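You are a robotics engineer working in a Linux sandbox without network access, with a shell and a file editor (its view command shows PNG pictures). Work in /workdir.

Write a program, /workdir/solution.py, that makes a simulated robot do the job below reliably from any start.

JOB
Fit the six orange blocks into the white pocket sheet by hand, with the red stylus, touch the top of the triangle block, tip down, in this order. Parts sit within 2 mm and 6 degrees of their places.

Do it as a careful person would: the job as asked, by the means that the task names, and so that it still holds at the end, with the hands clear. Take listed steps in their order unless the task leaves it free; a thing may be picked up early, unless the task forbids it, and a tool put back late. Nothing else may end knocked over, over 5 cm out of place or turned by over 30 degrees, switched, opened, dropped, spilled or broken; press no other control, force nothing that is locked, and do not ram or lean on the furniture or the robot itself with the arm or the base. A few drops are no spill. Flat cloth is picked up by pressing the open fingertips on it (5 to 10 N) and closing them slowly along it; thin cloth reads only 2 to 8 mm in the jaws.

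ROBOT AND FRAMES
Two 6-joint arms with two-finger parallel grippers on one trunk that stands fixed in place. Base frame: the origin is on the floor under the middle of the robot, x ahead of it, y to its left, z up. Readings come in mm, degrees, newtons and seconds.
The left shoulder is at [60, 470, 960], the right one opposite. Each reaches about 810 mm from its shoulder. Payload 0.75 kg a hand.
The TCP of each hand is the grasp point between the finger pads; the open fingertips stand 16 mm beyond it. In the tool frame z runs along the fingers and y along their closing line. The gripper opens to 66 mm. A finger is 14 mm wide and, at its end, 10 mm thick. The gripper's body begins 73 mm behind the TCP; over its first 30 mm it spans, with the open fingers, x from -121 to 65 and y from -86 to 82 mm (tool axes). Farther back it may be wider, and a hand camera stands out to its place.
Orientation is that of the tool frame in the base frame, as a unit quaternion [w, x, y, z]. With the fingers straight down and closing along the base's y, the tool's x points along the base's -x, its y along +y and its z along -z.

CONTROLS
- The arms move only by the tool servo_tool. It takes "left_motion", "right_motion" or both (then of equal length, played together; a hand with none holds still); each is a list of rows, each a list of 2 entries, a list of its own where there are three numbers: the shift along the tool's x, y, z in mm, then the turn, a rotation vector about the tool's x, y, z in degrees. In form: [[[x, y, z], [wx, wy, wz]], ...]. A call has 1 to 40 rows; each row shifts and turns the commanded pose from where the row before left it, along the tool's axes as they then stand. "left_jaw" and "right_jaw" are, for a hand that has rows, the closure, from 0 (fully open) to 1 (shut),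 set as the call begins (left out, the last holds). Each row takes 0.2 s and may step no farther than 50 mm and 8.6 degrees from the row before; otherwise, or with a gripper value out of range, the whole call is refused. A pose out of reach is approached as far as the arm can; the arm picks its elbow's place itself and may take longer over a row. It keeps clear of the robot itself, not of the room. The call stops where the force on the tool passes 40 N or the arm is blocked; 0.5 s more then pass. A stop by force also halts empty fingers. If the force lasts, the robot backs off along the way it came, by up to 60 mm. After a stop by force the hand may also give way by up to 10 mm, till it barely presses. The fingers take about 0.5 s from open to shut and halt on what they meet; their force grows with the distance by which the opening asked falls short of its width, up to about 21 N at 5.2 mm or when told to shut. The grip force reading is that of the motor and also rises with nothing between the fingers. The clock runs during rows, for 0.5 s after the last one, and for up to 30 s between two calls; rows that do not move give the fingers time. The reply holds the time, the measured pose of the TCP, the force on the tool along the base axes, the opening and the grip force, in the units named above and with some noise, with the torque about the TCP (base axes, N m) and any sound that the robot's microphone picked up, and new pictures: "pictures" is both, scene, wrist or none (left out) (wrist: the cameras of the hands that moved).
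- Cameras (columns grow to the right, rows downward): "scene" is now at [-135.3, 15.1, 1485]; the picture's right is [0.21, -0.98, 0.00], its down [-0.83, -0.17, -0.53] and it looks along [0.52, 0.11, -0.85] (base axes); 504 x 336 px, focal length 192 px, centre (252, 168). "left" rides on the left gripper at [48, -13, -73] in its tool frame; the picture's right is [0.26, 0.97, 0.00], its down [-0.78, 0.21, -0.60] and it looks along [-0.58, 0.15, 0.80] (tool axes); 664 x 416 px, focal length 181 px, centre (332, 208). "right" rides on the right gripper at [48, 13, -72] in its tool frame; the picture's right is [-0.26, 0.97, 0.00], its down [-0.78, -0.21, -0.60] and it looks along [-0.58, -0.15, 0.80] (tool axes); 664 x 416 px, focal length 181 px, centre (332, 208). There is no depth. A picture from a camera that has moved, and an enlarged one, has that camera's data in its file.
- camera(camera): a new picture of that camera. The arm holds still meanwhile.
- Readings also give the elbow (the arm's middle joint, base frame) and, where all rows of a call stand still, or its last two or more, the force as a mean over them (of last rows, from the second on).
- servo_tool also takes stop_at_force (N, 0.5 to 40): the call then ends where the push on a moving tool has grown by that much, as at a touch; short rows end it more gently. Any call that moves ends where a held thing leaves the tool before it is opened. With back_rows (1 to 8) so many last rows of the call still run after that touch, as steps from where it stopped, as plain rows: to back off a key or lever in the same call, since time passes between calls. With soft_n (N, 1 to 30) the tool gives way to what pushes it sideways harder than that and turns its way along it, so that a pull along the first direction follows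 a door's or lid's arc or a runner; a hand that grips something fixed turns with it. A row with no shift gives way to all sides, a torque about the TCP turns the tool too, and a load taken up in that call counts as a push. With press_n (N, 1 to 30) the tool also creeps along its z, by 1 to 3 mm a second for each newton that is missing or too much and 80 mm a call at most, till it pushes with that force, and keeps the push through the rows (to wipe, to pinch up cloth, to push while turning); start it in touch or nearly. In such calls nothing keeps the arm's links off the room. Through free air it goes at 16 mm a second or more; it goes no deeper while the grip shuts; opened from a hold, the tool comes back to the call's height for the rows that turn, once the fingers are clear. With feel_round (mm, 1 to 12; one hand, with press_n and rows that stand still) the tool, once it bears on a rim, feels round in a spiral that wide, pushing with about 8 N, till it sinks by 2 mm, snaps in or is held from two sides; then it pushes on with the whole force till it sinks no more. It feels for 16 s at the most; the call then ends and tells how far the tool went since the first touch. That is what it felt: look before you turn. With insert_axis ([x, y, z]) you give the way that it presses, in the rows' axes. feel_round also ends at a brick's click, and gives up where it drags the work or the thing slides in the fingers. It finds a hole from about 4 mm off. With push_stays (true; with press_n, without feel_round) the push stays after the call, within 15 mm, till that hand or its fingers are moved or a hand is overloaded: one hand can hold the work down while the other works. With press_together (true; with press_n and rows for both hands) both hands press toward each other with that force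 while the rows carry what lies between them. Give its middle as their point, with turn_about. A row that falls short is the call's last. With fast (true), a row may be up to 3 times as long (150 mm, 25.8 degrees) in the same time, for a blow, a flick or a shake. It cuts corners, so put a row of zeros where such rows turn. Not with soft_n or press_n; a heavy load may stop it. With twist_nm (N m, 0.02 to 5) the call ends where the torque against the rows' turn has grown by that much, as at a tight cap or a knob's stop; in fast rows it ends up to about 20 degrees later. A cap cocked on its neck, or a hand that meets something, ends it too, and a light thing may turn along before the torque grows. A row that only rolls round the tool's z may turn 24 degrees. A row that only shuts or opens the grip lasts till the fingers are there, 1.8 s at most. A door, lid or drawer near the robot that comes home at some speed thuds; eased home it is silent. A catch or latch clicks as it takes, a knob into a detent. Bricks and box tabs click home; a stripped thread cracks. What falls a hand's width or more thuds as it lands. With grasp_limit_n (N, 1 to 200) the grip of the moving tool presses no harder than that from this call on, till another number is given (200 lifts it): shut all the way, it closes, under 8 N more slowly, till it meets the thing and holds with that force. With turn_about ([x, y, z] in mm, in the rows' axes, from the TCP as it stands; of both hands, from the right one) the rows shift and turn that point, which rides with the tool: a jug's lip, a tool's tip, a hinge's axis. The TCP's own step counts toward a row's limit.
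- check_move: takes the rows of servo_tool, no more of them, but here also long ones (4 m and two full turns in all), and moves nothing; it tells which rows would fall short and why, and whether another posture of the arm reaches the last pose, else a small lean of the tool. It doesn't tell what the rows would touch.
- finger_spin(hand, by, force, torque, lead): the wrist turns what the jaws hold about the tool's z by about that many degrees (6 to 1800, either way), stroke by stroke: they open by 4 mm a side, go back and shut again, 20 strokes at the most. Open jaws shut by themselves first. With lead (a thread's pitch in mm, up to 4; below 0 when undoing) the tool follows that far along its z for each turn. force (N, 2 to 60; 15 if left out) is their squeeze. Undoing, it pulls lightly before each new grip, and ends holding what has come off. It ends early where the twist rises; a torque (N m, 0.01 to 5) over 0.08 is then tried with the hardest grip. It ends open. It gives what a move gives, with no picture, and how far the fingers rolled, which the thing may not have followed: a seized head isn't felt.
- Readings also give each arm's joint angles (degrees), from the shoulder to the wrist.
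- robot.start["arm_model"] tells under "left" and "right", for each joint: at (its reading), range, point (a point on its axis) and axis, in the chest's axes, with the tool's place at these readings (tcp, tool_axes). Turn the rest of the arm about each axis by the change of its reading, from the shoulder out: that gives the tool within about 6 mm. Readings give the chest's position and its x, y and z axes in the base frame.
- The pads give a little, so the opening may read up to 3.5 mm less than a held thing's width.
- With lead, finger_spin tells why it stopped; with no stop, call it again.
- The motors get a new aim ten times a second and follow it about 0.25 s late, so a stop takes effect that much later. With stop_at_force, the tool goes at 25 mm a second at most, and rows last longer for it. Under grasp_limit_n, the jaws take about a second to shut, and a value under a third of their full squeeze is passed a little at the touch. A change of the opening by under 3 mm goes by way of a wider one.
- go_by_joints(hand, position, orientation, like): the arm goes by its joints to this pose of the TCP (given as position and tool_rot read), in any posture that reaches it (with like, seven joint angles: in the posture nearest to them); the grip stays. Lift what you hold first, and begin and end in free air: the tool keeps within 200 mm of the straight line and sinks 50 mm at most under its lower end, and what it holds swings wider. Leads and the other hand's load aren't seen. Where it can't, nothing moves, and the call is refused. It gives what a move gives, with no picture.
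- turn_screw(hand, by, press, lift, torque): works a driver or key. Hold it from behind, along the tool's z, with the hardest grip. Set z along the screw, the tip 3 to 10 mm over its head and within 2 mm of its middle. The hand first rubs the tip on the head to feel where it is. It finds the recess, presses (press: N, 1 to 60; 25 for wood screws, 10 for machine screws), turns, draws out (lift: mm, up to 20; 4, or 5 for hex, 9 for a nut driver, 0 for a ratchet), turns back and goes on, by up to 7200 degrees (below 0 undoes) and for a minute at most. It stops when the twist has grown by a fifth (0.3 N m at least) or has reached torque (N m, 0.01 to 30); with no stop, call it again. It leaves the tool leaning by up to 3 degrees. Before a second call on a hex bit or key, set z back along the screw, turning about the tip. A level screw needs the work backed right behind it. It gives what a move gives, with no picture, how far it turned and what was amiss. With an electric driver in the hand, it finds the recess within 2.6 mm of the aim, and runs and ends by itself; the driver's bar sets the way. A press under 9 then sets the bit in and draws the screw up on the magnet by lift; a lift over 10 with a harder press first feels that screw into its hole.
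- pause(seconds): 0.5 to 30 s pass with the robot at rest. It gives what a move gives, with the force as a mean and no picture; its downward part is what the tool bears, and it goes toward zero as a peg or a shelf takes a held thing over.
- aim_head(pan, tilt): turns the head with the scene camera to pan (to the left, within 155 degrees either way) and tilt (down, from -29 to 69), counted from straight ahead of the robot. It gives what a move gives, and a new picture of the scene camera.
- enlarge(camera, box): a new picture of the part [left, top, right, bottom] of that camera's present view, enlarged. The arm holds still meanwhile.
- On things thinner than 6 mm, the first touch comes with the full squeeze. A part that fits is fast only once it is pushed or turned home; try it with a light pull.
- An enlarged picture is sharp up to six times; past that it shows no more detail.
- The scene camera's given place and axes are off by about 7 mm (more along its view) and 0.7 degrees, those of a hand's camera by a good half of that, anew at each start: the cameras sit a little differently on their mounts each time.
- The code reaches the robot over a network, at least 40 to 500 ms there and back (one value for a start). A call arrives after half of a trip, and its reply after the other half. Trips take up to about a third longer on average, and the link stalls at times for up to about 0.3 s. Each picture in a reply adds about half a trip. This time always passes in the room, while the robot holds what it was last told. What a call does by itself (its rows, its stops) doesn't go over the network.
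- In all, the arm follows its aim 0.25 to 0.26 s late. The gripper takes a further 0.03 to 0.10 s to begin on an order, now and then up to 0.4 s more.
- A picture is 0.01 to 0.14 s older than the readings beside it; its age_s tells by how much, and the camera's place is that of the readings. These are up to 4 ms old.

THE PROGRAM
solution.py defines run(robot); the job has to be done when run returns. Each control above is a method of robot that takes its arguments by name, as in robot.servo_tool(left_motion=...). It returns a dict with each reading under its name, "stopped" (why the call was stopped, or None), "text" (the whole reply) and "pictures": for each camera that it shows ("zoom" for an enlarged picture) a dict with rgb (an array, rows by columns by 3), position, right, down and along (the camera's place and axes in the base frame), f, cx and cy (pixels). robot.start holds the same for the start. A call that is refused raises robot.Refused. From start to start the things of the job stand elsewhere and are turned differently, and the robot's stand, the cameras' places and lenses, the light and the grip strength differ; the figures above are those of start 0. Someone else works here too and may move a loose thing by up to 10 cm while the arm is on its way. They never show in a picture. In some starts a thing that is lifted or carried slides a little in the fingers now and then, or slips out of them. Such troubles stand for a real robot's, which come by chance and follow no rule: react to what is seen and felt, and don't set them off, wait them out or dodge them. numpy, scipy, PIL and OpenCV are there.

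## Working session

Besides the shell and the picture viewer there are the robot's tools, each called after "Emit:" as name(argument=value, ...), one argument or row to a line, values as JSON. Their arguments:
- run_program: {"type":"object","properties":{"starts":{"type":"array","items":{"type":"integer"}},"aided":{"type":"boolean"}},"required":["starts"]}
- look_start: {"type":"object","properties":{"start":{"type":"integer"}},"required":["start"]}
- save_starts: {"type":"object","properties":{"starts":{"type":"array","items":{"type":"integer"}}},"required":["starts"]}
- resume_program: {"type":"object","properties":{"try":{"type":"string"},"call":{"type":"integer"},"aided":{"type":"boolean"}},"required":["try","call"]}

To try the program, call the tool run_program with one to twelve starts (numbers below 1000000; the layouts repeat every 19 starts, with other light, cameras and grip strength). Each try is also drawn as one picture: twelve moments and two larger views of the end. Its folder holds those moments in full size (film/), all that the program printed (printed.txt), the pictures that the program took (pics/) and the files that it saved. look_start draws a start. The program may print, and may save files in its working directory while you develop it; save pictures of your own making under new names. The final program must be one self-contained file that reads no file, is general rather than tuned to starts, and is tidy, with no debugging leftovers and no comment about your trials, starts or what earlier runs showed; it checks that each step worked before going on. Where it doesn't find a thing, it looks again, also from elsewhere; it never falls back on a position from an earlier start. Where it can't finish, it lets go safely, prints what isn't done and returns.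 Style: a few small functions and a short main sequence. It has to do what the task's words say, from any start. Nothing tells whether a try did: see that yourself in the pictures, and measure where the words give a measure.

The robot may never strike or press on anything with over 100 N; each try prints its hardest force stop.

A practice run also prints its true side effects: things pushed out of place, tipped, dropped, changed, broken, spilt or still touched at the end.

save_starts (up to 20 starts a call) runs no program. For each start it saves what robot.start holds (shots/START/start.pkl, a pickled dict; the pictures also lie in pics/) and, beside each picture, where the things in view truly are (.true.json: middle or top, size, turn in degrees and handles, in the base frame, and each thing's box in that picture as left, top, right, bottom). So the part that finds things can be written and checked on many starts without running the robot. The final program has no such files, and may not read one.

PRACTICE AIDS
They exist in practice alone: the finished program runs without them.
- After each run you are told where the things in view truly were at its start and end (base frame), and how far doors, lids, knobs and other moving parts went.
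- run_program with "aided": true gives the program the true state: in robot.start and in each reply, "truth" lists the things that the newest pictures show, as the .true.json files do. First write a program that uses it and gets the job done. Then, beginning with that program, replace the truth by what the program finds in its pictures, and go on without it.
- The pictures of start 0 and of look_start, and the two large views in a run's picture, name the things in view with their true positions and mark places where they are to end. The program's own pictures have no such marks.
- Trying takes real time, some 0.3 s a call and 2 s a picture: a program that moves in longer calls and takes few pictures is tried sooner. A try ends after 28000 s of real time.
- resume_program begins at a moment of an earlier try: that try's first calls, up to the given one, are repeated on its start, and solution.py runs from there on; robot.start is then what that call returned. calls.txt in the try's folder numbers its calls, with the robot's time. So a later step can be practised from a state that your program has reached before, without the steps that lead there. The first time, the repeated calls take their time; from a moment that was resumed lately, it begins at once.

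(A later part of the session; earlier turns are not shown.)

```bash
cd /workdir && ls dev tmp runs | head -100 && wc -l dev/*.py && cat dev/build.sh
```

```text
dev:
__pycache__
base.py
build.sh
harness.py
kin.py
mk_drop.sh
p1_geometry.py
p2_vision.py
p3_arm.py
p4_survey.py
p5_plan.py
p6_skills.py
replay.py
t_drop.py
t_tmp.py
vis0.py
x1.py

runs:
002_start1
003_start0
004_start0
005_start0
006_start0
007_start0
008_start0
009_start0
010_start0
011_start0
012_start0
013_start0
013_start8
014_start0
015_start0
015_start4
016_start13
016_start17
016_start5
016_start9
017_start14
017_start17
017_start18
017_start2
018_start14
019_start14
020_start14

tmp:
a.png
all_left.png
all_scene.png
an1.py
an2.py
an3.py
an5.py
an6.py
b.png
b1.py
b1.txt
b2.py
b3.py
b4.py
b5.py
b6.py
b7.py
b8.py
b9.py
c.py
cal1.pkl
cal1.py
cal2.py
cal3.pkl
cal3.py
cal4.py
draw
draw0
draw13
draw19
draw4
draw5
draw9
g.py
items.pkl
j1.py
j2.py
lib.py
m.py
o1.py
o1.txt
o2.txt
p0.png
p4.png
post.pkl
r.txt
r0.txt
r13.txt
r4.txt
raw.png
s1.py
   36 dev/base.py
   42 dev/harness.py
   19 dev/kin.py
  189 dev/p1_geometry.py
  246 dev/p2_vision.py
  214 dev/p3_arm.py
  176 dev/p4_survey.py
  183 dev/p5_plan.py
  342 dev/p6_skills.py
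   16 dev/replay.py
   21 dev/t_drop.py
   23 dev/t_tmp.py
   35 dev/vis0.py
   15 dev/x1.py
 1557 total
#!/bin/bash
cd /workdir/dev
if [ "$1" = final ]; then cat p[1-6]_*.py | grep -v '#D$' > ../solution.py
else cat p[1-6]_*.py $1 harness.py > ../solution.py; fi
python3 -m py_compile ../solution.py && wc -l ../solution.py
```

```bash
cd /workdir/dev && cat p1_geometry.py p2_vision.py
```

```text
"""Fit six blocks into the pocket sheet, then touch the triangle block with the stylus.

Lengths are in mm and angles in radians. A pose is a 4 x 4 matrix. Things are found by
fitting their outlines to the pictures; the sheet also serves to calibrate each arm.
"""
import itertools
from collections import namedtuple

import cv2
import numpy as np
from numpy.linalg import inv, norm
from scipy.ndimage import gaussian_filter1d, map_coordinates
from scipy.spatial.transform import Rotation

DEG = np.pi / 180


class Trouble(Exception):
    """A step did not work."""


# ---------------------------------------------------------------- geometry

def frame(shift=(0, 0, 0), turn=(0, 0, 0)):
    pose = np.eye(4)
    pose[:3, :3] = cv2.Rodrigues(np.array(turn, float))[0]
    pose[:3, 3] = shift
    return pose


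def flat(x, y, z, yaw=0.0):
    return frame((x, y, z), (0, 0, yaw))


def about_y(angle):
    return frame(turn=(0, angle, 0))


def step(six):
    return frame(six[:3], six[3:])


def twist(pose):
    return np.r_[pose[:3, 3], Rotation.from_matrix(pose[:3, :3]).as_rotvec()]


def carry(pose, points):
    return np.asarray(points, float) @ pose[:3, :3].T + pose[:3, 3]


def raised(pose, height):
    return flat(0, 0, height) @ pose


def heading(pose):
    return np.arctan2(pose[1, 0], pose[0, 0])


def lean(pose):
    return np.arccos(min(1.0, pose[2, 2]))


def upright(pose):
    return pose is not None and lean(pose) < 10 * DEG


def levelled(pose):
    return flat(*pose[:3, 3], heading(pose))


def spread(x, y, z, roll, pitch, yaw):
    """Covariance of a pose, from its deviations in mm and degrees."""
    return np.diag(np.square([x, y, z, roll * DEG, pitch * DEG, yaw * DEG]))


def arc(radius, count, first=0.0, last=None):
    angles = np.linspace(first, last or first + 2 * np.pi, count, endpoint=bool(last))
    return radius * np.c_[np.cos(angles), np.sin(angles)]


def rectangle(width, depth):
    return np.array([[-1, -1], [1, -1], [1, 1], [-1, 1]]) * [width / 2, depth / 2]


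def ball(centre, radius):
    return centre + radius * np.vstack([np.eye(3), -np.eye(3)])


def lattice(xs, ys, zs, pitch=14):
    axes = [np.linspace(a, b, int(np.ceil((b - a) / pitch)) + 1) for a, b in (xs, ys, zs)]
    return np.stack(np.meshgrid(*axes), -1).reshape(-1, 3)


def at_height(outline, z):
    return np.c_[outline, np.full(len(outline), float(z))]


def normals(outline):
    sides = np.roll(outline, -1, 0) - outline
    return sides[:, ::-1] * [1, -1] / norm(sides, axis=1)[:, None]


def grown(outline, by):
    after = normals(outline)
    before = np.roll(after, 1, 0)
    return outline + by * (after + before) / (1 + (after * before).sum(1))[:, None]


def outside(outline, points):
    """How far points lie outside a convex outline (below 0 inside)."""
    out = normals(outline)
    return (points[:, :2] @ out.T - (outline * out).sum(1)).max(1)


def joined(parts):
    return tuple(np.vstack(part) for part in zip(*parts))


def along(starts, ends, pitch):
    """Evenly spaced points on segments, with the segments' directions."""
    lengths = norm(ends - starts, axis=1)
    counts = np.round(lengths / pitch).astype(int)
    index = np.repeat(np.arange(len(counts)), counts)
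    share = (np.arange(len(index)) - (np.cumsum(counts) - counts)[index] + 0.5) / counts[index]
    sides = (ends - starts)[index]
    return starts[index] + share[:, None] * sides, sides / lengths[index, None]


def around(ring, pitch):
    return along(ring, np.roll(ring, -1, 0), pitch)


# ---------------------------------------------------------------- the things

# A block: its outline, its pocket in the sheet, its symmetry, and the lines (in degrees) to
# grip it along: those that meet a flat side, and the less firm ones from corner to corner.
Shape = namedtuple("Shape", "outline pocket folds firm_grips corner_grips")
SHAPES = {
    "square": Shape(rectangle(34, 34), flat(-70, -36, 0, -33 * DEG), 4, (0, 90), ()),
    "diamond": Shape(arc(1, 4) * [25, 15.5], flat(-70, 36, 0, 52 * DEG), 2, (58.2, 121.8), (0,)),
    "trapezoid": Shape(np.array([[-22, -12.5], [22, -12.5], [12, 12.5], [-12, 12.5]]),
                       flat(0, -36, 0, 28 * DEG), 1, (21.8, 90, 158.2), ()),
    "semicircle": Shape(arc(22, 17, 0, np.pi) - [0, 9.5], flat(70, 36, 0, -38 * DEG), 1, (90,), (11, 169)),
    "pentagon": Shape(arc(21, 5, np.pi / 2), flat(70, -36, 0, 92 * DEG), 5, (18, 54, 90, 126, 162), ()),
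    "triangle": Shape(arc(23.5, 3, np.pi / 2), flat(0, 36, 0, 24 * DEG), 3, (30, 90, 150), ()),
}
BLOCK_HEIGHT, BEVEL = 18.0, 0.6
SHEET, SHEET_WHITE, SHEET_HEIGHT = rectangle(220, 210), rectangle(211.8, 201.8), 12.0
MARKERS = [rectangle(25.8, 25.8) + corner for corner in rectangle(176, 168)]
POCKET_DEPTH, POCKET_PLAY, CHAMFER = 6.0, 0.5, 1.05
TRAY, TRAY_FLOOR, TRAY_RIM = rectangle(200, 150), 4.0, 9.0
TRAY_SIDES = [rectangle(200, 8) + [0, 71 * side] for side in (-1, 1)]
TRAY_SIDES += [rectangle(8, 150) + [96 * side, 0] for side in (-1, 1)]
# The stylus and its stand both have their origin at the stylus's tip.
STYLUS_WIDTH, STYLUS_LENGTH = 12.5, 100.0
STAND_RADIUS, STAND_FLOOR, TUBE_RADIUS, BORE_RADIUS, TUBE_HEIGHT = 24.0, 8.0, 12.1, 7.5, 37.0
# The stylus as it lies, in a level frame on the ground below its middle.
LYING = frame((-STYLUS_LENGTH / 2, 0, STYLUS_WIDTH / 2), (0, np.pi / 2, 0))
# The case behind the sheet, the knobs on it and the gear beside it: outline and height.
KEEP_OUT = [(rectangle(700, 500) + [-20, 407], 95), (rectangle(700, 400) + [-20, 420], 125),
            (rectangle(700, 400) + [670, 370], 40)]
USUAL_TABLE_HEIGHT = 750.0
FINGER_TIP = np.array([3.5, 0.0, 16.0])


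def block_corners(name, sunk=0.0):
    """Corners of the part of a block that stands above the given height."""
    outline = SHAPES[name].outline
    inner = grown(outline, -BEVEL)
    return np.vstack([at_height(inner, sunk), at_height(outline, sunk + BEVEL),
                      at_height(outline, BLOCK_HEIGHT - BEVEL), at_height(inner, BLOCK_HEIGHT)])


def rings(*radii_and_heights):
    return np.vstack([at_height(arc(radius, 24), z) for radius, z in radii_and_heights])


def stylus_corners(standing=False):
    """Corners of the red part of the stylus; in the stand, of the part that shows."""
    radius = STYLUS_WIDTH / 2
    lower = [(radius, TUBE_HEIGHT - 2)] if standing else [(3.2, 6.5), (radius, 17)]
    return rings(*lower, (radius, STYLUS_LENGTH - 1), (radius - 1, STYLUS_LENGTH))


def finger_corners(gap, side):
    """Corners of a wedge-shaped finger, in the tool frame."""
    corners = [(-1.5, 0, 16), (8.5, 0, 16), (-1.5, 2.2, 16), (8.5, 2.2, 16), (-22, 5, -39), (30, 5, -39),
               (-22, 27, -39), (20, 27, -39), (-16, 5, -69), (20, 5, -69), (-16, 30, -69), (16, 30, -69)]
    return np.add(corners, [0, gap / 2, 0]) * [1, side, 1]


# ---------------------------------------------------------------- vision
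# A model maps a thing's pose in the camera to points on its edges and the edges' directions.
# Edges run counter-clockwise round what is darker (or, for coloured things, round the colour).

def solid(corners, pitch=2.0):
    def model(seen):
        points = carry(seen, corners)
        hull = cv2.convexHull(np.float32(points[:, :2] / points[:, 2:] * 1000),
                              clockwise=True, returnPoints=False).ravel()
        return around(corners[hull], pitch)
    return model


def sheet_model(seen, pitch=2.5):
    """The markers, the frame, and the near rims of the pockets, which hide their walls."""
    eye = inv(seen)[:3, 3]
    parts = [around(at_height(outline, 0), pitch) for outline in MARKERS + [SHEET_WHITE[::-1]]]
    for shape in SHAPES.values():
        wall = carry(shape.pocket, at_height(grown(shape.outline, POCKET_PLAY), 0))
        points, ways = around(wall, 1.6 * pitch)
        out = np.cross(ways, [0, 0, 1])
        slope = ((eye - points) * out).sum(1) / eye[2]
        points = points + CHAMFER * np.where(slope[:, None] > 1, out, [0, 0, -1])
        parts.append((points[slope > 0], ways[slope > 0]))
    return joined(parts)


def sheet_sketch(seen):
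    """All dark outlines of the sheet, for a rough search."""
    pockets = [carry(shape.pocket, at_height(shape.outline, 0)) for shape in SHAPES.values()]
    parts = [around(ring, 3) for ring in pockets + [at_height(m, 0) for m in MARKERS]]
    parts.append(around(at_height(SHEET_WHITE[::-1], 0), 8))
    return joined(parts)


def tray_model(seen):
    return solid(np.vstack([at_height(TRAY, 0), at_height(TRAY, TRAY_RIM)]), 5)(seen)


def stand_model(seen):
    """The foot and the tube. They are shiny, so either side of an edge may be the darker."""
    foot, ways = solid(rings((STAND_RADIUS, -STAND_FLOOR), (STAND_RADIUS, -0.5)), 4)(seen)
    sight = (inv(seen)[:3, 3] - foot)[:, :2]
    passed = foot[:, :2] + sight * (-(foot[:, :2] * sight).sum(1) / (sight ** 2).sum(1)).clip(0)[:, None]
    shown = norm(passed, axis=1) > TUBE_RADIUS + 1.5
    tube, sides = solid(rings((TUBE_RADIUS, 0), (TUBE_RADIUS, TUBE_HEIGHT)), 3)(seen)
    steep = abs(sides[:, 2]) > 0.5
    return joined([(foot[shown], ways[shown]), (tube[steep], sides[steep]),
                   around(rings((TUBE_RADIUS, TUBE_HEIGHT - 0.3)), 2),
                   around(rings((BORE_RADIUS, TUBE_HEIGHT)), 2)])


def fingers_model(gap):
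    """The outlines of the two fingertips, in a frame between the tips."""
    starts = np.array([[-15.8, 3, -30], [-5, 0, 0], [5, 2.2, 0]]) + [0, gap / 2, 0]
    ends = np.array([[-5, 0, 0], [5, 0, 0], [10, 13, -25]]) + [0, gap / 2, 0]
    mirror = [1, -1, 1]
    edges = along(np.vstack([ends, starts * mirror]), np.vstack([starts, ends * mirror]), 1.2)
    return lambda seen: edges


def matte(colour, brightest):
    """From 0 to -100: how fully each pixel is covered by a coloured thing, lit or in shade."""
    core = cv2.dilate(np.float32(colour > 0.26 * (brightest + 25)), np.ones((3, 3)))
    core = cv2.erode(core, np.ones((7, 7)))
    total, weight = (cv2.GaussianBlur(image, (0, 0), 1.5) for image in (colour.clip(0) * core, core))
    return -100 * np.maximum(core, (colour * (weight + 0.002) / (total + 0.2)).clip(0, 1))


class View:
    """A picture, as three maps: lightness, and the absence of orange and of red."""

    def __init__(self, picture):
        rgb = picture["rgb"].astype(np.float32)
        grey = rgb.mean(2)
        pale = (np.ptp(rgb, axis=2) < 0.3 * grey) & (grey > 60) & (rgb.max(2) < 250)
        white = np.median(rgb[pale], 0) if pale.sum() > 500 else np.ones(3, np.float32)
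        red, green, blue = np.moveaxis(rgb * white.mean() / white, 2, 0)
        self.light = 130 * np.log(grey + 60)
        self.orange = matte(np.minimum(red - blue, 5 * np.minimum(green - blue, red - green)), red)
        self.red = matte(red - green - 2 * (green - blue).clip(0), red)
        self.hidden = np.zeros(grey.shape, np.uint8)
        self.size = np.array(grey.shape[::-1])
        self.lens = np.array([[picture["f"], 0, picture["cx"] - 0.5],
                              [0, picture["f"], picture["cy"] - 0.5], [0, 0, 1]])
        axes = np.c_[picture["right"], picture["down"], picture["along"]]
        self.pose = frame(picture["position"], Rotation.from_matrix(axes).as_rotvec())

    def pixels(self, seen, points):
        rays = carry(seen, points) @ self.lens.T
        return rays[:, :2] / np.maximum(rays[:, 2:], 1.0)

    def pixel_span(self, seen, length):
        return length * self.lens[0, 0] / norm(seen[:3, 3])

    def on_plane(self, pixels, height):
        rays = np.c_[pixels, np.ones(len(pixels))] @ inv(self.lens).T @ self.pose[:3, :3].T
        eye = self.pose[:3, 3]
        return eye + rays * (height - eye[2]) / np.minimum(rays[:, 2:], -1e-3)

    def hide(self, pose, corners, margin=0.01):
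        """Mask what a convex solid in the room covers, and a margin (an angle) round it."""
        hull = cv2.convexHull(np.int32(self.pixels(inv(self.pose) @ pose, corners).clip(-9000, 9000)))
        cv2.fillConvexPoly(self.hidden, hull, 1)
        cv2.polylines(self.hidden, [hull], True, 1, int(2 * margin * self.lens[0, 0] + 1))

    def hide_colour(self, image):
        self.hidden |= cv2.dilate(np.uint8(image < -25), np.ones((7, 7)))

    def shows(self, pixels):
        inside = ((pixels > 3) & (pixels < self.size - 4)).all(1)
        column, row = np.round(pixels).clip(0, self.size - 1).astype(int).T
        return inside & (self.hidden[row, column] == 0)


def scan(view, image, model, guesses, span, cell):
    """Slide each guess about in its own plane; give (contrast, pose) of each, the best first."""
    results = []
    for seen in guesses:
        points, ways = model(seen)
        eye = inv(seen)[:3, 3]
        out = np.cross(points - eye, ways)
        out *= 1.3 * cell / norm(out, axis=1)[:, None]
        probes = np.vstack([points + out, points - out])
        probes = (eye + (probes - eye) * eye[2] / (eye[2] - probes[:, 2:]))[:, :2] / cell
        low = np.floor(probes.min(0))
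        column, row = np.round(probes - low).astype(int).T
        kernel = np.zeros((row.max() + 1, column.max() + 1), np.float32)
        np.add.at(kernel, (row, column), np.repeat([1, -1], len(points)) / len(points))
        cells = int(span / cell)
        grid = np.array([[cell, 0, (low[0] - cells) * cell], [0, cell, (low[1] - cells) * cell], [0, 0, 1]])
        plan = cv2.warpPerspective(image, view.lens @ seen[:3, [0, 1, 3]] @ grid,
                                   (kernel.shape[1] + 2 * cells, kernel.shape[0] + 2 * cells),
                                   flags=cv2.INTER_LINEAR | cv2.WARP_INVERSE_MAP)
        _, score, _, best = cv2.minMaxLoc(cv2.matchTemplate(plan, kernel, cv2.TM_CCORR))
        results.append((score, seen @ flat(*(np.array(best) - cells) * cell, 0)))
    return sorted(results, key=lambda result: -result[0])


def relief(view, width):
    """Lightness relative to the surroundings, between -1 and 1, and 0 where hidden."""
    clear = np.float32(view.hidden == 0)
    near = cv2.GaussianBlur(view.light * clear, (0, 0), width)
    near /= cv2.GaussianBlur(clear, (0, 0), width) + 1e-3
    return np.tanh((view.light - near) / 25) * clear


def nearest_edges(image, pixels, across, reach, signed):
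    """Offset and strength of the steepest rise (unsigned: or fall) of the image along each line."""
    offsets = np.arange(-reach - 2, reach + 2.01, 0.5)
    lines = pixels[:, None] + offsets[:, None] * across[:, None]
    values = map_coordinates(image, [lines[..., 1], lines[..., 0]], order=1, mode="nearest")
    rise = 2 * gaussian_filter1d(values, 1.8, axis=1, order=1, mode="nearest")
    rise = rise if signed else 2 * abs(rise)
    peak = rise[:, 4:-4].argmax(1) + 4
    before, top, after = (rise[np.arange(len(peak)), peak + k] for k in (-1, 0, 1))
    offset = offsets[peak] + 0.25 * (before - after) / np.minimum(before - 2 * top + after, -1e-6)
    return offset, np.where((top >= before) & (top >= after), top, 0)


# A fit: the share of the model's edges that were met, its pose in the camera, and the covariance.
Fit = namedtuple("Fit", "share seen cov")


def best_of(fits):
    return max(fits, key=lambda result: result.share)


def fit(view, image, model, expected, cov, start=None, reach=5.0, signed=True):
    """Move a pose, expected with the given covariance, till the model meets the image's edges."""
    seen = expected if start is None else start
    prior = inv(cov)
    for radius in np.geomspace(max(reach, 2.0), 2.0, 5):
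        points, ways = model(seen)
        pixels = view.pixels(seen, points)
        keep = view.shows(pixels)
        if keep.sum() < 15:
            return Fit(0.0, expected, cov)
        points, pixels = points[keep], pixels[keep]
        across = (view.pixels(seen, points + 0.01 * ways[keep]) - pixels)[:, ::-1] * [-100, 100]
        scale = norm(across, axis=1) + 1e-9
        across /= scale[:, None]
        offset, strength = nearest_edges(image, pixels, across, radius, signed)
        goal, found, weight = (pixels * across).sum(1) + offset, strength > 6, np.minimum(scale / 1.5, 1)
        for _ in range(3):
            miss = (view.pixels(seen, points) * across).sum(1) - goal
            x, y, z = carry(seen, points).T
            pull = np.c_[across, -(across[:, 0] * x + across[:, 1] * y) / z] @ seen[:3, :3]
            pull *= view.lens[0, 0] / z[:, None]
            slopes = np.c_[pull, np.cross(points, pull)]
            weighted = slopes.T * found * weight / (1 + (3 * miss / radius) ** 2) ** 2
            information = weighted @ slopes + prior
            change = weighted @ miss + prior @ twist(inv(expected) @ seen)
            seen = seen @ step(-np.linalg.solve(information, change))
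    return Fit(np.average(found & (abs(miss) < 0.9), weights=weight), seen, inv(information))


def fit_solid(view, image, corners, starts, reaches):
    """The best fit of a coloured solid. It keeps its lean, unless another fits clearly better."""
    steady, tilted = (best_of(fit(view, image, solid(corners), start, spread(4, 4, 2, tilt, tilt, 8), reach=reach)
                              for start in starts for reach in reaches) for tilt in (0.3, 6))
    return tilted if tilted.share > steady.share + 0.1 else steady


def blobs(view, image, height):
    """Middles and radii of the coloured patches, on a plane at the given height."""
    count, labels = cv2.connectedComponents(np.uint8(image < -35))
    for label in range(1, count):
        pixels = np.argwhere(labels == label)[:, ::-1]
        if len(pixels) >= 6:
            points = view.on_plane(pixels, height)
            middle = (points.min(0) + points.max(0)) / 2
            yield middle, norm(points - middle, axis=1).max()


def match(view, image, corners, guesses, span):
    """The best fit of a coloured solid near the guessed poses: its share and its pose in the room."""
    seen = [inv(view.pose) @ guess for guess in guesses]
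    starts = [start for _, start in scan(view, image, solid(corners), seen, span, 1.2)[:3]]
    best = fit_solid(view, image, corners, starts, [view.pixel_span(seen[0], 3)])
    return best.share, view.pose @ best.seen


def search(view, image, model, pose, span, signed=True):
    """Like match, for a round thing that may be seen from the side."""
    shifts = lattice((-span, span), (-span, span), (0, 0), 4)
    starts = [inv(view.pose) @ frame(shift) @ pose for shift in shifts]
    tilt = 0.5 if upright(pose) else 4
    best = best_of(fit(view, image, model, start, spread(4, 4, 2, tilt, tilt, 0.01),
                       reach=view.pixel_span(start, 2), signed=signed) for start in starts)
    return best.share, view.pose @ best.seen


def enlarged(robot, camera, pose, points):
    """A picture enlarged round the given points, for a camera with this pose."""
    whole = robot.start["pictures"][camera]
    size = np.array(whole["rgb"].shape[1::-1])
    seen = carry(inv(pose), points)
    pixels = seen[:, :2] / np.maximum(seen[:, 2:], 5) * whole["f"] + [whole["cx"], whole["cy"]]
    low, high = pixels.min(0).clip(0, size), pixels.max(0).clip(0, size)
    half = size / 2 * np.clip(((high - low) / size).max(), 1 / 6, 1)
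    centre = np.clip((low + high) / 2, half, size - half)
    box = np.round(np.r_[centre - half, centre + half]).astype(int).tolist()
    return robot.enlarge(camera=camera, box=box)["pictures"]["zoom"]
```

```bash
cd /workdir/dev && cat p3_arm.py p4_survey.py
```

```text
# ---------------------------------------------------------------- the arms
# Joints: shoulder turn, upper arm's lean, elbow's bend, forearm roll, wrist bend, wrist roll.

UPPER_ARM, FOREARM, HAND = 305.9, 300.0, 199.7
LOWEST_JOINTS = np.array([-120, -60, 17, -120, 10, -165]) * DEG
HIGHEST_JOINTS = np.array([120, 80, 160, 120, 104, 165]) * DEG
FULL_GAP = 66.0
# Deviations of the errors in an arm's readings: joints, shoulder, and the camera's mount.
ERRORS_AT_FIRST = np.r_[np.array([2, 1.5, 1.5, 4, 3, 4]) * DEG, [12] * 3, [4] * 3, [0.4 * DEG] * 3]
ERRORS_PER_MOVE = np.r_[[0.2 * DEG] * 6, [1.2] * 3, [0] * 6]


def tool_pose(joints):
    """The tool's pose from the shoulder."""
    turn, upper, elbow, roll, bend, spin = joints
    return (flat(0, 0, 0, turn) @ about_y(upper) @ frame((0, 0, UPPER_ARM), (0, elbow, 0))
            @ flat(0, 0, FOREARM, roll) @ about_y(bend) @ flat(0, 0, HAND, spin))


def joints_for(poses):
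    """The joints for poses from the shoulder; out of reach, the nearest with a bent elbow."""
    x, y, z = (poses[..., :3, 3] - HAND * poses[..., :3, 2]).T
    cosine = (x * x + y * y + z * z - UPPER_ARM ** 2 - FOREARM ** 2) / (2 * UPPER_ARM * FOREARM)
    turn, elbow = np.arctan2(y, x), np.arccos(np.clip(cosine, -1, np.cos(12 * DEG)))
    upper = (np.arctan2(np.hypot(x, y), z)
             - np.arctan2(FOREARM * np.sin(elbow), UPPER_ARM + FOREARM * np.cos(elbow)))
    forearm = Rotation.from_euler("ZY", np.transpose([turn, upper + elbow]))
    rest = (forearm.inv().as_matrix() @ poses[..., :3, :3]).T
    return np.transpose([turn, upper, elbow, np.arctan2(rest[2, 1], rest[2, 0]),
                         np.arccos(rest[2, 2].clip(-1, 1)), np.arctan2(rest[1, 2], -rest[0, 2])])


def between(first, last, share):
    """Joints on the straight way between two postures; the wrist roll keeps inside its range."""
    start, end = tool_pose(first), tool_pose(last)
    axis = start[:3, 2] + share * (end[:3, 2] - start[:3, 2])
    pose = frame(start[:3, 3] + share * (end[:3, 3] - start[:3, 3]))
    pose[:3, 2] = axis / norm(axis)
    return np.r_[joints_for(pose)[:5], first[5] + share * (last[5] - first[5])]


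def route(first, last, pace):
    """Joints for the rows between two postures, each row at most so many mm and 6 degrees."""
    poses = [tool_pose(between(first, last, share)) for share in np.linspace(0, 1, 11)]
    steps = np.array([twist(inv(a) @ b) for a, b in zip(poses, poses[1:])])
    count = 10 * max(norm(steps[:, :3], axis=1).max() / pace, norm(steps[:, 3:], axis=1).max() / (6 * DEG))
    return [between(first, last, share) for share in np.linspace(0, 1, int(count) + 2)[1:]]


def lead(joints, sense):
    """How far the motors must aim beyond these joints, turning in the given senses (-1 to 1)."""
    reach = UPPER_ARM * np.sin(joints[1]) + FOREARM * np.sin(joints[1] + joints[2])
    sag = np.array([0, 0.33 - 0.0034 * reach, -0.42, 0, 0, 0])
    friction = np.array([0.25, 0.0017 * reach, 0.5, 0.17, 0.17, 0.27])
    return (sag + friction * sense) * DEG


def rows_between(first, last):
    """Rows of servo_tool from one aim to another, split where one would be too long."""
    six = twist(inv(tool_pose(first)) @ tool_pose(last))
    if norm(six[:3]) < 45 and norm(six[3:]) < 8 * DEG:
        return [[six[:3].tolist(), (six[3:] / DEG).tolist()]]
    return rows_between(first, (first + last) / 2) + rows_between((first + last) / 2, last)


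def pointing(tilt):
    """A tool that points down, tilted toward +x; its camera is on the -x side."""
    return about_y(np.pi - tilt)


class Arm:
    """An arm with its camera. The errors of its readings are tracked by a Kalman filter."""

    def __init__(self, robot, side):
        self.robot, self.side = robot, side
        start = robot.start
        self.shoulder = np.add(start["chest position"], start["arm_model"][side]["point"][1])
        self.errors = np.zeros(15)
        self.cov = np.diag(ERRORS_AT_FIRST ** 2)
        self.note(start)
        self.mount = inv(frame(self.shoulder) @ tool_pose(self.joints)) @ View(start["pictures"][side]).pose
        self.origin = None
        self.hold(None)
        self.anchor()

    def note(self, reply):
        turn = Rotation.from_quat(np.roll(reply[self.side + "_tool_rot"], -1)).as_rotvec()
        self.joints = joints_for(frame(reply[self.side + "_position"] - self.shoulder, turn))
        self.gap, self.angles = reply[self.side + "_finger_gap"], list(reply[self.side + "_joint angles"])

    def tool(self, joints=None, errors=None):
        joints = self.joints if joints is None else joints
        errors = self.errors if errors is None else errors
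        return frame(self.shoulder + errors[6:9]) @ tool_pose(joints + errors[:6])

    def eye(self, errors=None):
        """The camera's pose in the tool frame."""
        return self.mount @ step((self.errors if errors is None else errors)[9:])

    def hold(self, pose, corners=None):
        """Note the pose in the tool frame of what the fingers hold, or that they hold nothing."""
        self.in_view = None if pose is None else inv(self.eye()) @ pose
        self.load = np.zeros((0, 3)) if pose is None else carry(pose, corners)

    def held(self):
        return self.eye() @ self.in_view

    def posture(self, poses):
        return joints_for(frame(-self.shoulder - self.errors[6:9]) @ poses) - self.errors[:6]

    def reaches(self, poses, slack=0.0):
        joints = self.posture(poses)
        return ((joints > LOWEST_JOINTS - slack) & (joints < HIGHEST_JOINTS + slack)).all(-1)

    def anchor(self):
        """Make the commanded pose known: the rows that follow only say how it changes."""
        pose = frame(self.shoulder) @ tool_pose(self.joints + lead(self.joints, 0))
        self.wanted, self.aim = self.joints, self.joints + lead(self.joints, 0)
        self.sense, self.bias = np.zeros(6), np.zeros(6)
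        self.note(self.robot.go_by_joints(
            hand=self.side, position=pose[:3, 3].tolist(), like=self.angles,
            orientation=np.roll(Rotation.from_matrix(pose[:3, :3]).as_quat(), 1).tolist()))

    def follow(self, way, **options):
        """Lead the joints through a series of postures, making up for their sag and friction."""
        rows, before = [], self.joints
        for joints in way:
            self.sense = (self.sense + (joints - self.wanted) / (0.02 * DEG)).clip(-1, 1)
            aim = joints + lead(joints, self.sense) + self.bias
            rows += rows_between(self.aim, aim)
            self.wanted, self.aim = joints, aim
        for first in range(0, len(rows), 40):
            reply = self.robot.servo_tool(**{self.side + "_motion": rows[first:first + 40]}, **options)
            self.note(reply)
            if reply["stopped"]:
                break
        moved = min(1.0, abs(self.joints - before).max() / (20 * DEG))
        self.bias *= 1 - moved
        self.cov += (0.05 + moved) * np.diag(ERRORS_PER_MOVE ** 2)
        if reply["stopped"] or abs(self.wanted - self.joints).max() > 5 * DEG:
            log("LAG", (self.wanted - self.joints) / DEG, self.joints / DEG)  #D
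            self.anchor()
            raise Trouble(f"the {self.side} arm fell short: {reply['stopped'] or 'out of reach'}")

    def move(self, goal, pace=30.0):
        """Go straight to a pose, by so many mm a row."""
        self.follow(route(self.wanted, self.posture(goal), pace))

    def approach(self, goal):
        """Come down to a pose with each joint turning as it will on the way further down.
        Friction then holds the joints back alike each time, so the rest can be learnt."""
        above, there = self.posture(raised(goal, 5)), self.posture(goal)
        back = above - 0.4 * DEG * np.where(there < above - 0.02 * DEG, -1, 1)
        way = [*route(self.wanted, (back + above) / 2, 20), back, above, *route(above, there, 2.5)]
        self.follow([*way, there, there])
        self.bias = (self.bias + 0.7 * (there - self.joints)).clip(-1.5 * DEG, 1.5 * DEG)

    def miss(self, goal):
        """How far the fingertips are from their place: sideways (with the turn), and in height."""
        tips = FINGER_TIP + at_height(rectangle(30, 30), 0)
        off = carry(self.tool(), tips) - carry(goal, tips)
        return norm(off[:, :2], axis=1).max(), abs(off[:, 2].mean())

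    def settle(self, goal, within):
        """Approach a pose a few times, till the fingertips rest within so many mm of their place."""
        if not self.reaches(goal, 2 * DEG):
            raise Trouble(f"the {self.side} arm does not reach there")
        for extra in (0, 0, 0.2, 0.4, 0.6):
            self.approach(goal)
            sideways, height = self.miss(goal)
            log("   settle %.2f %.2f" % (sideways, height), (self.posture(goal) - self.joints) / DEG)  #D
            if sideways < within + extra and height < within + extra + 0.5:
                break

    def sink(self, goal):
        """Go slowly to a pose just below, and come to rest."""
        there = self.posture(goal)
        self.follow([*route(self.wanted, there, 3.5), there, there])

    def grip(self, gap):
        self.sense[:3] *= 0.4
        self.follow([self.wanted] * 4, **{self.side + "_jaw": float(np.clip(1 - gap / FULL_GAP, 0, 1))})

    def look(self, points=None):
        """A picture from the hand, enlarged round the given points, with the fingers masked."""
        if points is None:
            picture = self.robot.camera(camera=self.side)["pictures"][self.side]
        else:
            picture = enlarged(self.robot, self.side, self.tool() @ self.eye(), points)
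        view = View(picture)
        self.joints = joints_for(frame(-self.shoulder) @ view.pose @ inv(self.mount))
        view.pose = self.tool() @ self.eye()
        for side in (-1, 1):
            view.hide(self.tool(), finger_corners(self.gap, side), 1 * DEG)
        return view

    def calibrate(self, view, model, seen_with, starts, enough):
        """Fit a thing whose pose in the camera depends on the errors, and learn them from it."""
        expected = seen_with(self.errors)
        slopes = np.transpose([twist(inv(expected) @ seen_with(self.errors + 1e-4 * unit)) * 1e4
                               for unit in np.eye(15)])
        cov = slopes @ self.cov @ slopes.T + spread(0.02, 0.02, 0.02, 0.01, 0.01, 0.01)
        fits = [fit(view, view.light, model, expected, cov, start, 7) for start in starts]
        result = best_of(fits)
        before = self.tool()  #D
        if result.share >= enough:
            gain = self.cov @ slopes.T @ inv(cov)
            self.errors += gain @ twist(inv(expected) @ result.seen)
            self.cov -= gain @ (cov - result.cov) @ gain.T
        log("  calib %s share %.2f" % (self.side, result.share), np.array([r.share for r in fits]), self.tool()[:3, 3] - before[:3, 3], twist(self.tool() @ inv(before))[3:] / DEG)  #D
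        draw(view, model, result.seen, "cal")  #D
        return result.share >= enough


# ---------------------------------------------------------------- the room

def close_views(camera, spots):
    """Pair each spot with an enlarged picture that shows it."""
    views = []
    for middle, radius in spots:
        points = ball(middle, radius + 12)
        shown = [view for view in views if view.shows(view.pixels(inv(view.pose), points)).all()]
        if not shown:
            views.append(camera.look(np.vstack([ball(m, r + 15) for m, r in spots if norm(m - middle) < 150])))
        yield (shown or views[-1:])[0], middle, radius


class Room:
    """Where things are, as the head camera sees them, and how far the job has got."""

    def __init__(self, robot, arms):
        self.robot, self.arms = robot, arms
        self.sheet = self.case = self.tray = self.stand = self.stylus = None
        self.head, self.mount = np.eye(4), np.eye(4)
        self.loose, self.seated = {}, set()
        self.touched, self.attempts = False, []

    @property
    def table(self):
        return self.sheet[2, 3] - SHEET_HEIGHT

    def support(self, point):
        """The height of what a thing would lie on at this point."""
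        for pose, outline, height in ((self.sheet, SHEET, SHEET_HEIGHT), (self.tray, TRAY, TRAY_FLOOR)):
            if pose is not None and outside(outline, carry(inv(pose), [point]))[0] < 0:
                return self.table + height
        return self.table

    def pocket(self, name):
        """The pose of a block that sits in its pocket."""
        return raised(self.sheet @ SHAPES[name].pocket, -POCKET_DEPTH)

    def blocks(self):
        return {**self.loose, **{name: self.pocket(name) for name in self.seated}}

    def all_seen(self):
        return len(self.blocks()) == len(SHAPES) and self.stylus is not None

    def undone(self):
        """The steps of the job that are left."""
        steps = [f"fit the {name} block" for name in SHAPES if name not in self.seated]
        steps += [] if self.touched else ["touch the triangle block"]
        return steps + ([] if upright(self.stylus) else ["put the stylus into its stand"])

    def within_reach(self, point):
        """Whether this point is near an arm, on the open part of the table."""
        return (point[0] > 100 and min(norm((point - arm.shoulder)[:2]) for arm in self.arms) < 800
                and all(outside(outline, carry(inv(self.case), [point]))[0] > -5 for outline, _ in KEEP_OUT))

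    def overview(self, pan, tilt):
        view = View(self.robot.aim_head(pan=pan, tilt=tilt)["pictures"]["scene"])
        self.head, view.pose = view.pose, view.pose @ self.mount
        return view

    def look(self, points):
        """A picture from the head, enlarged round the given points."""
        view = View(enlarged(self.robot, "scene", self.head @ self.mount, points))
        view.pose = view.pose @ self.mount
        return view

    def sheet_guesses(self, whole):
        if self.sheet is not None:
            yield self.sheet
        height = USUAL_TABLE_HEIGHT + SHEET_HEIGHT if self.sheet is None else self.sheet[2, 3]
        guesses = [inv(whole.pose) @ flat(420, 0, height, yaw * DEG) for yaw in range(0, 360, 6)]
        for _, seen in scan(whole, relief(whole, 4), sheet_sketch, guesses, 450, 3.5)[:4]:
            yield whole.pose @ seen

    def sheet_views(self):
        """A whole and an enlarged picture that show the sheet, and its pose in the camera."""
        for pan, tilt in ((0, 55), (20, 50), (-20, 60)):
            whole = self.overview(pan, tilt)
            for guess in self.sheet_guesses(whole):
                view = self.look(carry(guess, at_height(grown(SHEET, 25), 0)))
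                view.hide_colour(view.orange)
                guesses = [inv(view.pose) @ guess @ flat(0, 0, 0, yaw * DEG) for yaw in range(-4, 5, 2)]
                start = scan(view, relief(view, 12), sheet_sketch, guesses, 20, 1.5)[0][1]
                cov = spread(30, 30, 30, 3, 3, 5) if self.sheet is None else spread(9, 9, 0.01, 0.01, 0.01, 5)
                result = fit(view, view.light, sheet_model, start, cov, reach=6)
                log("sheet share %.2f" % result.share)  #D
                view.hidden[:] = 0
                if result.share > 0.6:
                    return whole, view, result.seen
        raise Trouble("the pocket sheet is not in view")

    def find_sheet(self):
        """Find the sheet and the blocks in it. That it lies level corrects the camera's axes."""
        whole, view, seen = self.sheet_views()
        if self.sheet is None:
            error = np.cross((view.pose @ seen)[:3, 2], [0, 0, 1])
            self.mount = frame(turn=view.pose[:3, :3].T @ error)
            view.pose, whole.pose = view.pose @ self.mount, whole.pose @ self.mount
            self.case = levelled(view.pose @ seen)
        self.sheet = levelled(view.pose @ seen)
        self.seated = {name for name in SHAPES if self.sits(view, name)}
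        return whole

    def sits(self, view, name):
        """Whether this block is seen to sit flat in its pocket."""
        expected = inv(view.pose) @ self.pocket(name)
        model = solid(block_corners(name, POCKET_DEPTH - CHAMFER - POCKET_PLAY))
        result = best_of(fit(view, view.orange, model, expected, spread(0.6, 0.6, 2, 4, 4, 2),
                             expected @ flat(0, 0, z)) for z in (0, 4))
        top = at_height(SHAPES[name].outline, BLOCK_HEIGHT)
        off = carry(inv(expected) @ result.seen, top) - top
        if result.share > 0.3: log("  sits? %s share %.2f xy %.1f z %.1f" % (name, result.share, abs(off[:, :2]).max(), off[:, 2].max()))  #D
        return result.share > 0.7 and abs(off[:, :2]).max() < 2 and off[:, 2].max() < 2

    def find_tray(self, whole):
        guesses = [inv(whole.pose) @ flat(420, 0, self.table, yaw * DEG) for yaw in range(0, 180, 4)]
        contrast, seen = scan(whole, relief(whole, 4), tray_model, guesses, 400, 3.5)[0]
        result = fit(whole, whole.light, tray_model, seen, spread(9, 9, 0.01, 0.01, 0.01, 5), reach=2)
        self.tray = whole.pose @ result.seen if contrast > 0.95 else None
        log("  tray %.2f" % contrast, (whole.pose @ result.seen)[:3, 3])  #D

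    def find_blocks(self, camera, whole):
        """Look for the blocks whose places are not known."""
        wanted = [name for name in SHAPES if name not in self.blocks()]
        spots = [(middle, radius) for middle, radius in blobs(whole, whole.orange, self.table + 12)
                 if wanted and self.within_reach(middle) and 8 < radius < 130
                 and all(norm(middle - pose[:3, 3]) + radius > 50 for pose in self.blocks().values())]
        matches = []
        for (view, middle, radius), name in itertools.product(close_views(camera, spots), wanted):
            guesses = [flat(*middle[:2], self.support(middle), yaw * DEG)
                       for yaw in range(0, 360 // SHAPES[name].folds, 8)]
            matches.append((*match(view, view.orange, block_corners(name), guesses, max(8, radius - 15)), name))
        for share, pose, name in sorted(matches, key=lambda found: -found[0]):
            apart = all(norm((pose - other)[:2, 3]) > 18 for other in self.blocks().values())
            if share > 0.55 and name not in self.loose and apart:
                self.loose[name] = levelled(pose)
                log("  %s %.2f" % (name, share), pose[:3, 3], "yaw %.1f lean %.1f" % (heading(pose) / DEG, lean(pose) / DEG), "next", max([m[0] for m in matches if m[2] != name and norm((m[1] - pose)[:2, 3]) < 18], default=0).__round__(2))  #D

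    def find_stylus(self, camera, whole):
        """Look for the stylus in its stand or lying about, first near where the stand was seen."""
        spots = [(middle, max(radius, 45)) for middle, radius in blobs(whole, whole.red, self.table + 45)
                 if self.within_reach(middle) and radius > 12]
        if self.stand is not None:
            spots.sort(key=lambda spot: norm(spot[0] - self.stand[:3, 3]))
        for view, middle, radius in close_views(camera, spots):
            guess = flat(*middle[:2], self.table + STAND_FLOOR)
            share, pose = match(view, view.red, stylus_corners(True), [guess], radius)
            if share < 0.85 and self.stand is not None:
                guesses = [flat(*middle[:2], self.support(middle) + abs(slope), yaw * DEG) @ about_y(slope * DEG)
                           for yaw in range(0, 360, 6) for slope in (-12, 0, 12)]
                lying, base = match(view, view.red, carry(LYING, stylus_corners()), guesses, radius)
                log("  standing %.2f lying %.2f" % (share, lying))  #D
                share, pose = (lying, base @ LYING) if lying > share else (share, pose)
            log("  stylus %.2f" % share, pose[:3, 3], pose[:3, 2])  #D
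            draw(view, solid(stylus_corners(upright(pose))), inv(view.pose) @ pose, "sty")  #D
            if share > 0.45:
                self.stylus = pose
                if upright(pose):
                    self.stand = self.stylus = levelled(pose)
                return

    def find_things(self, camera, whole):
        self.find_blocks(camera, whole)
        if self.stylus is None:
            self.find_stylus(camera, whole)

    def survey(self):
        """Find everything anew with the head camera."""
        whole = self.find_sheet()
        self.touched &= len(self.seated) == len(SHAPES)
        self.loose, self.stylus = {}, None
        self.find_tray(whole)
        self.find_things(self, whole)
        log("survey: sheet", self.sheet[:3, 3], "%.2f" % (heading(self.sheet) / DEG), "seated", sorted(self.seated), "loose", sorted(self.loose))  #D
```

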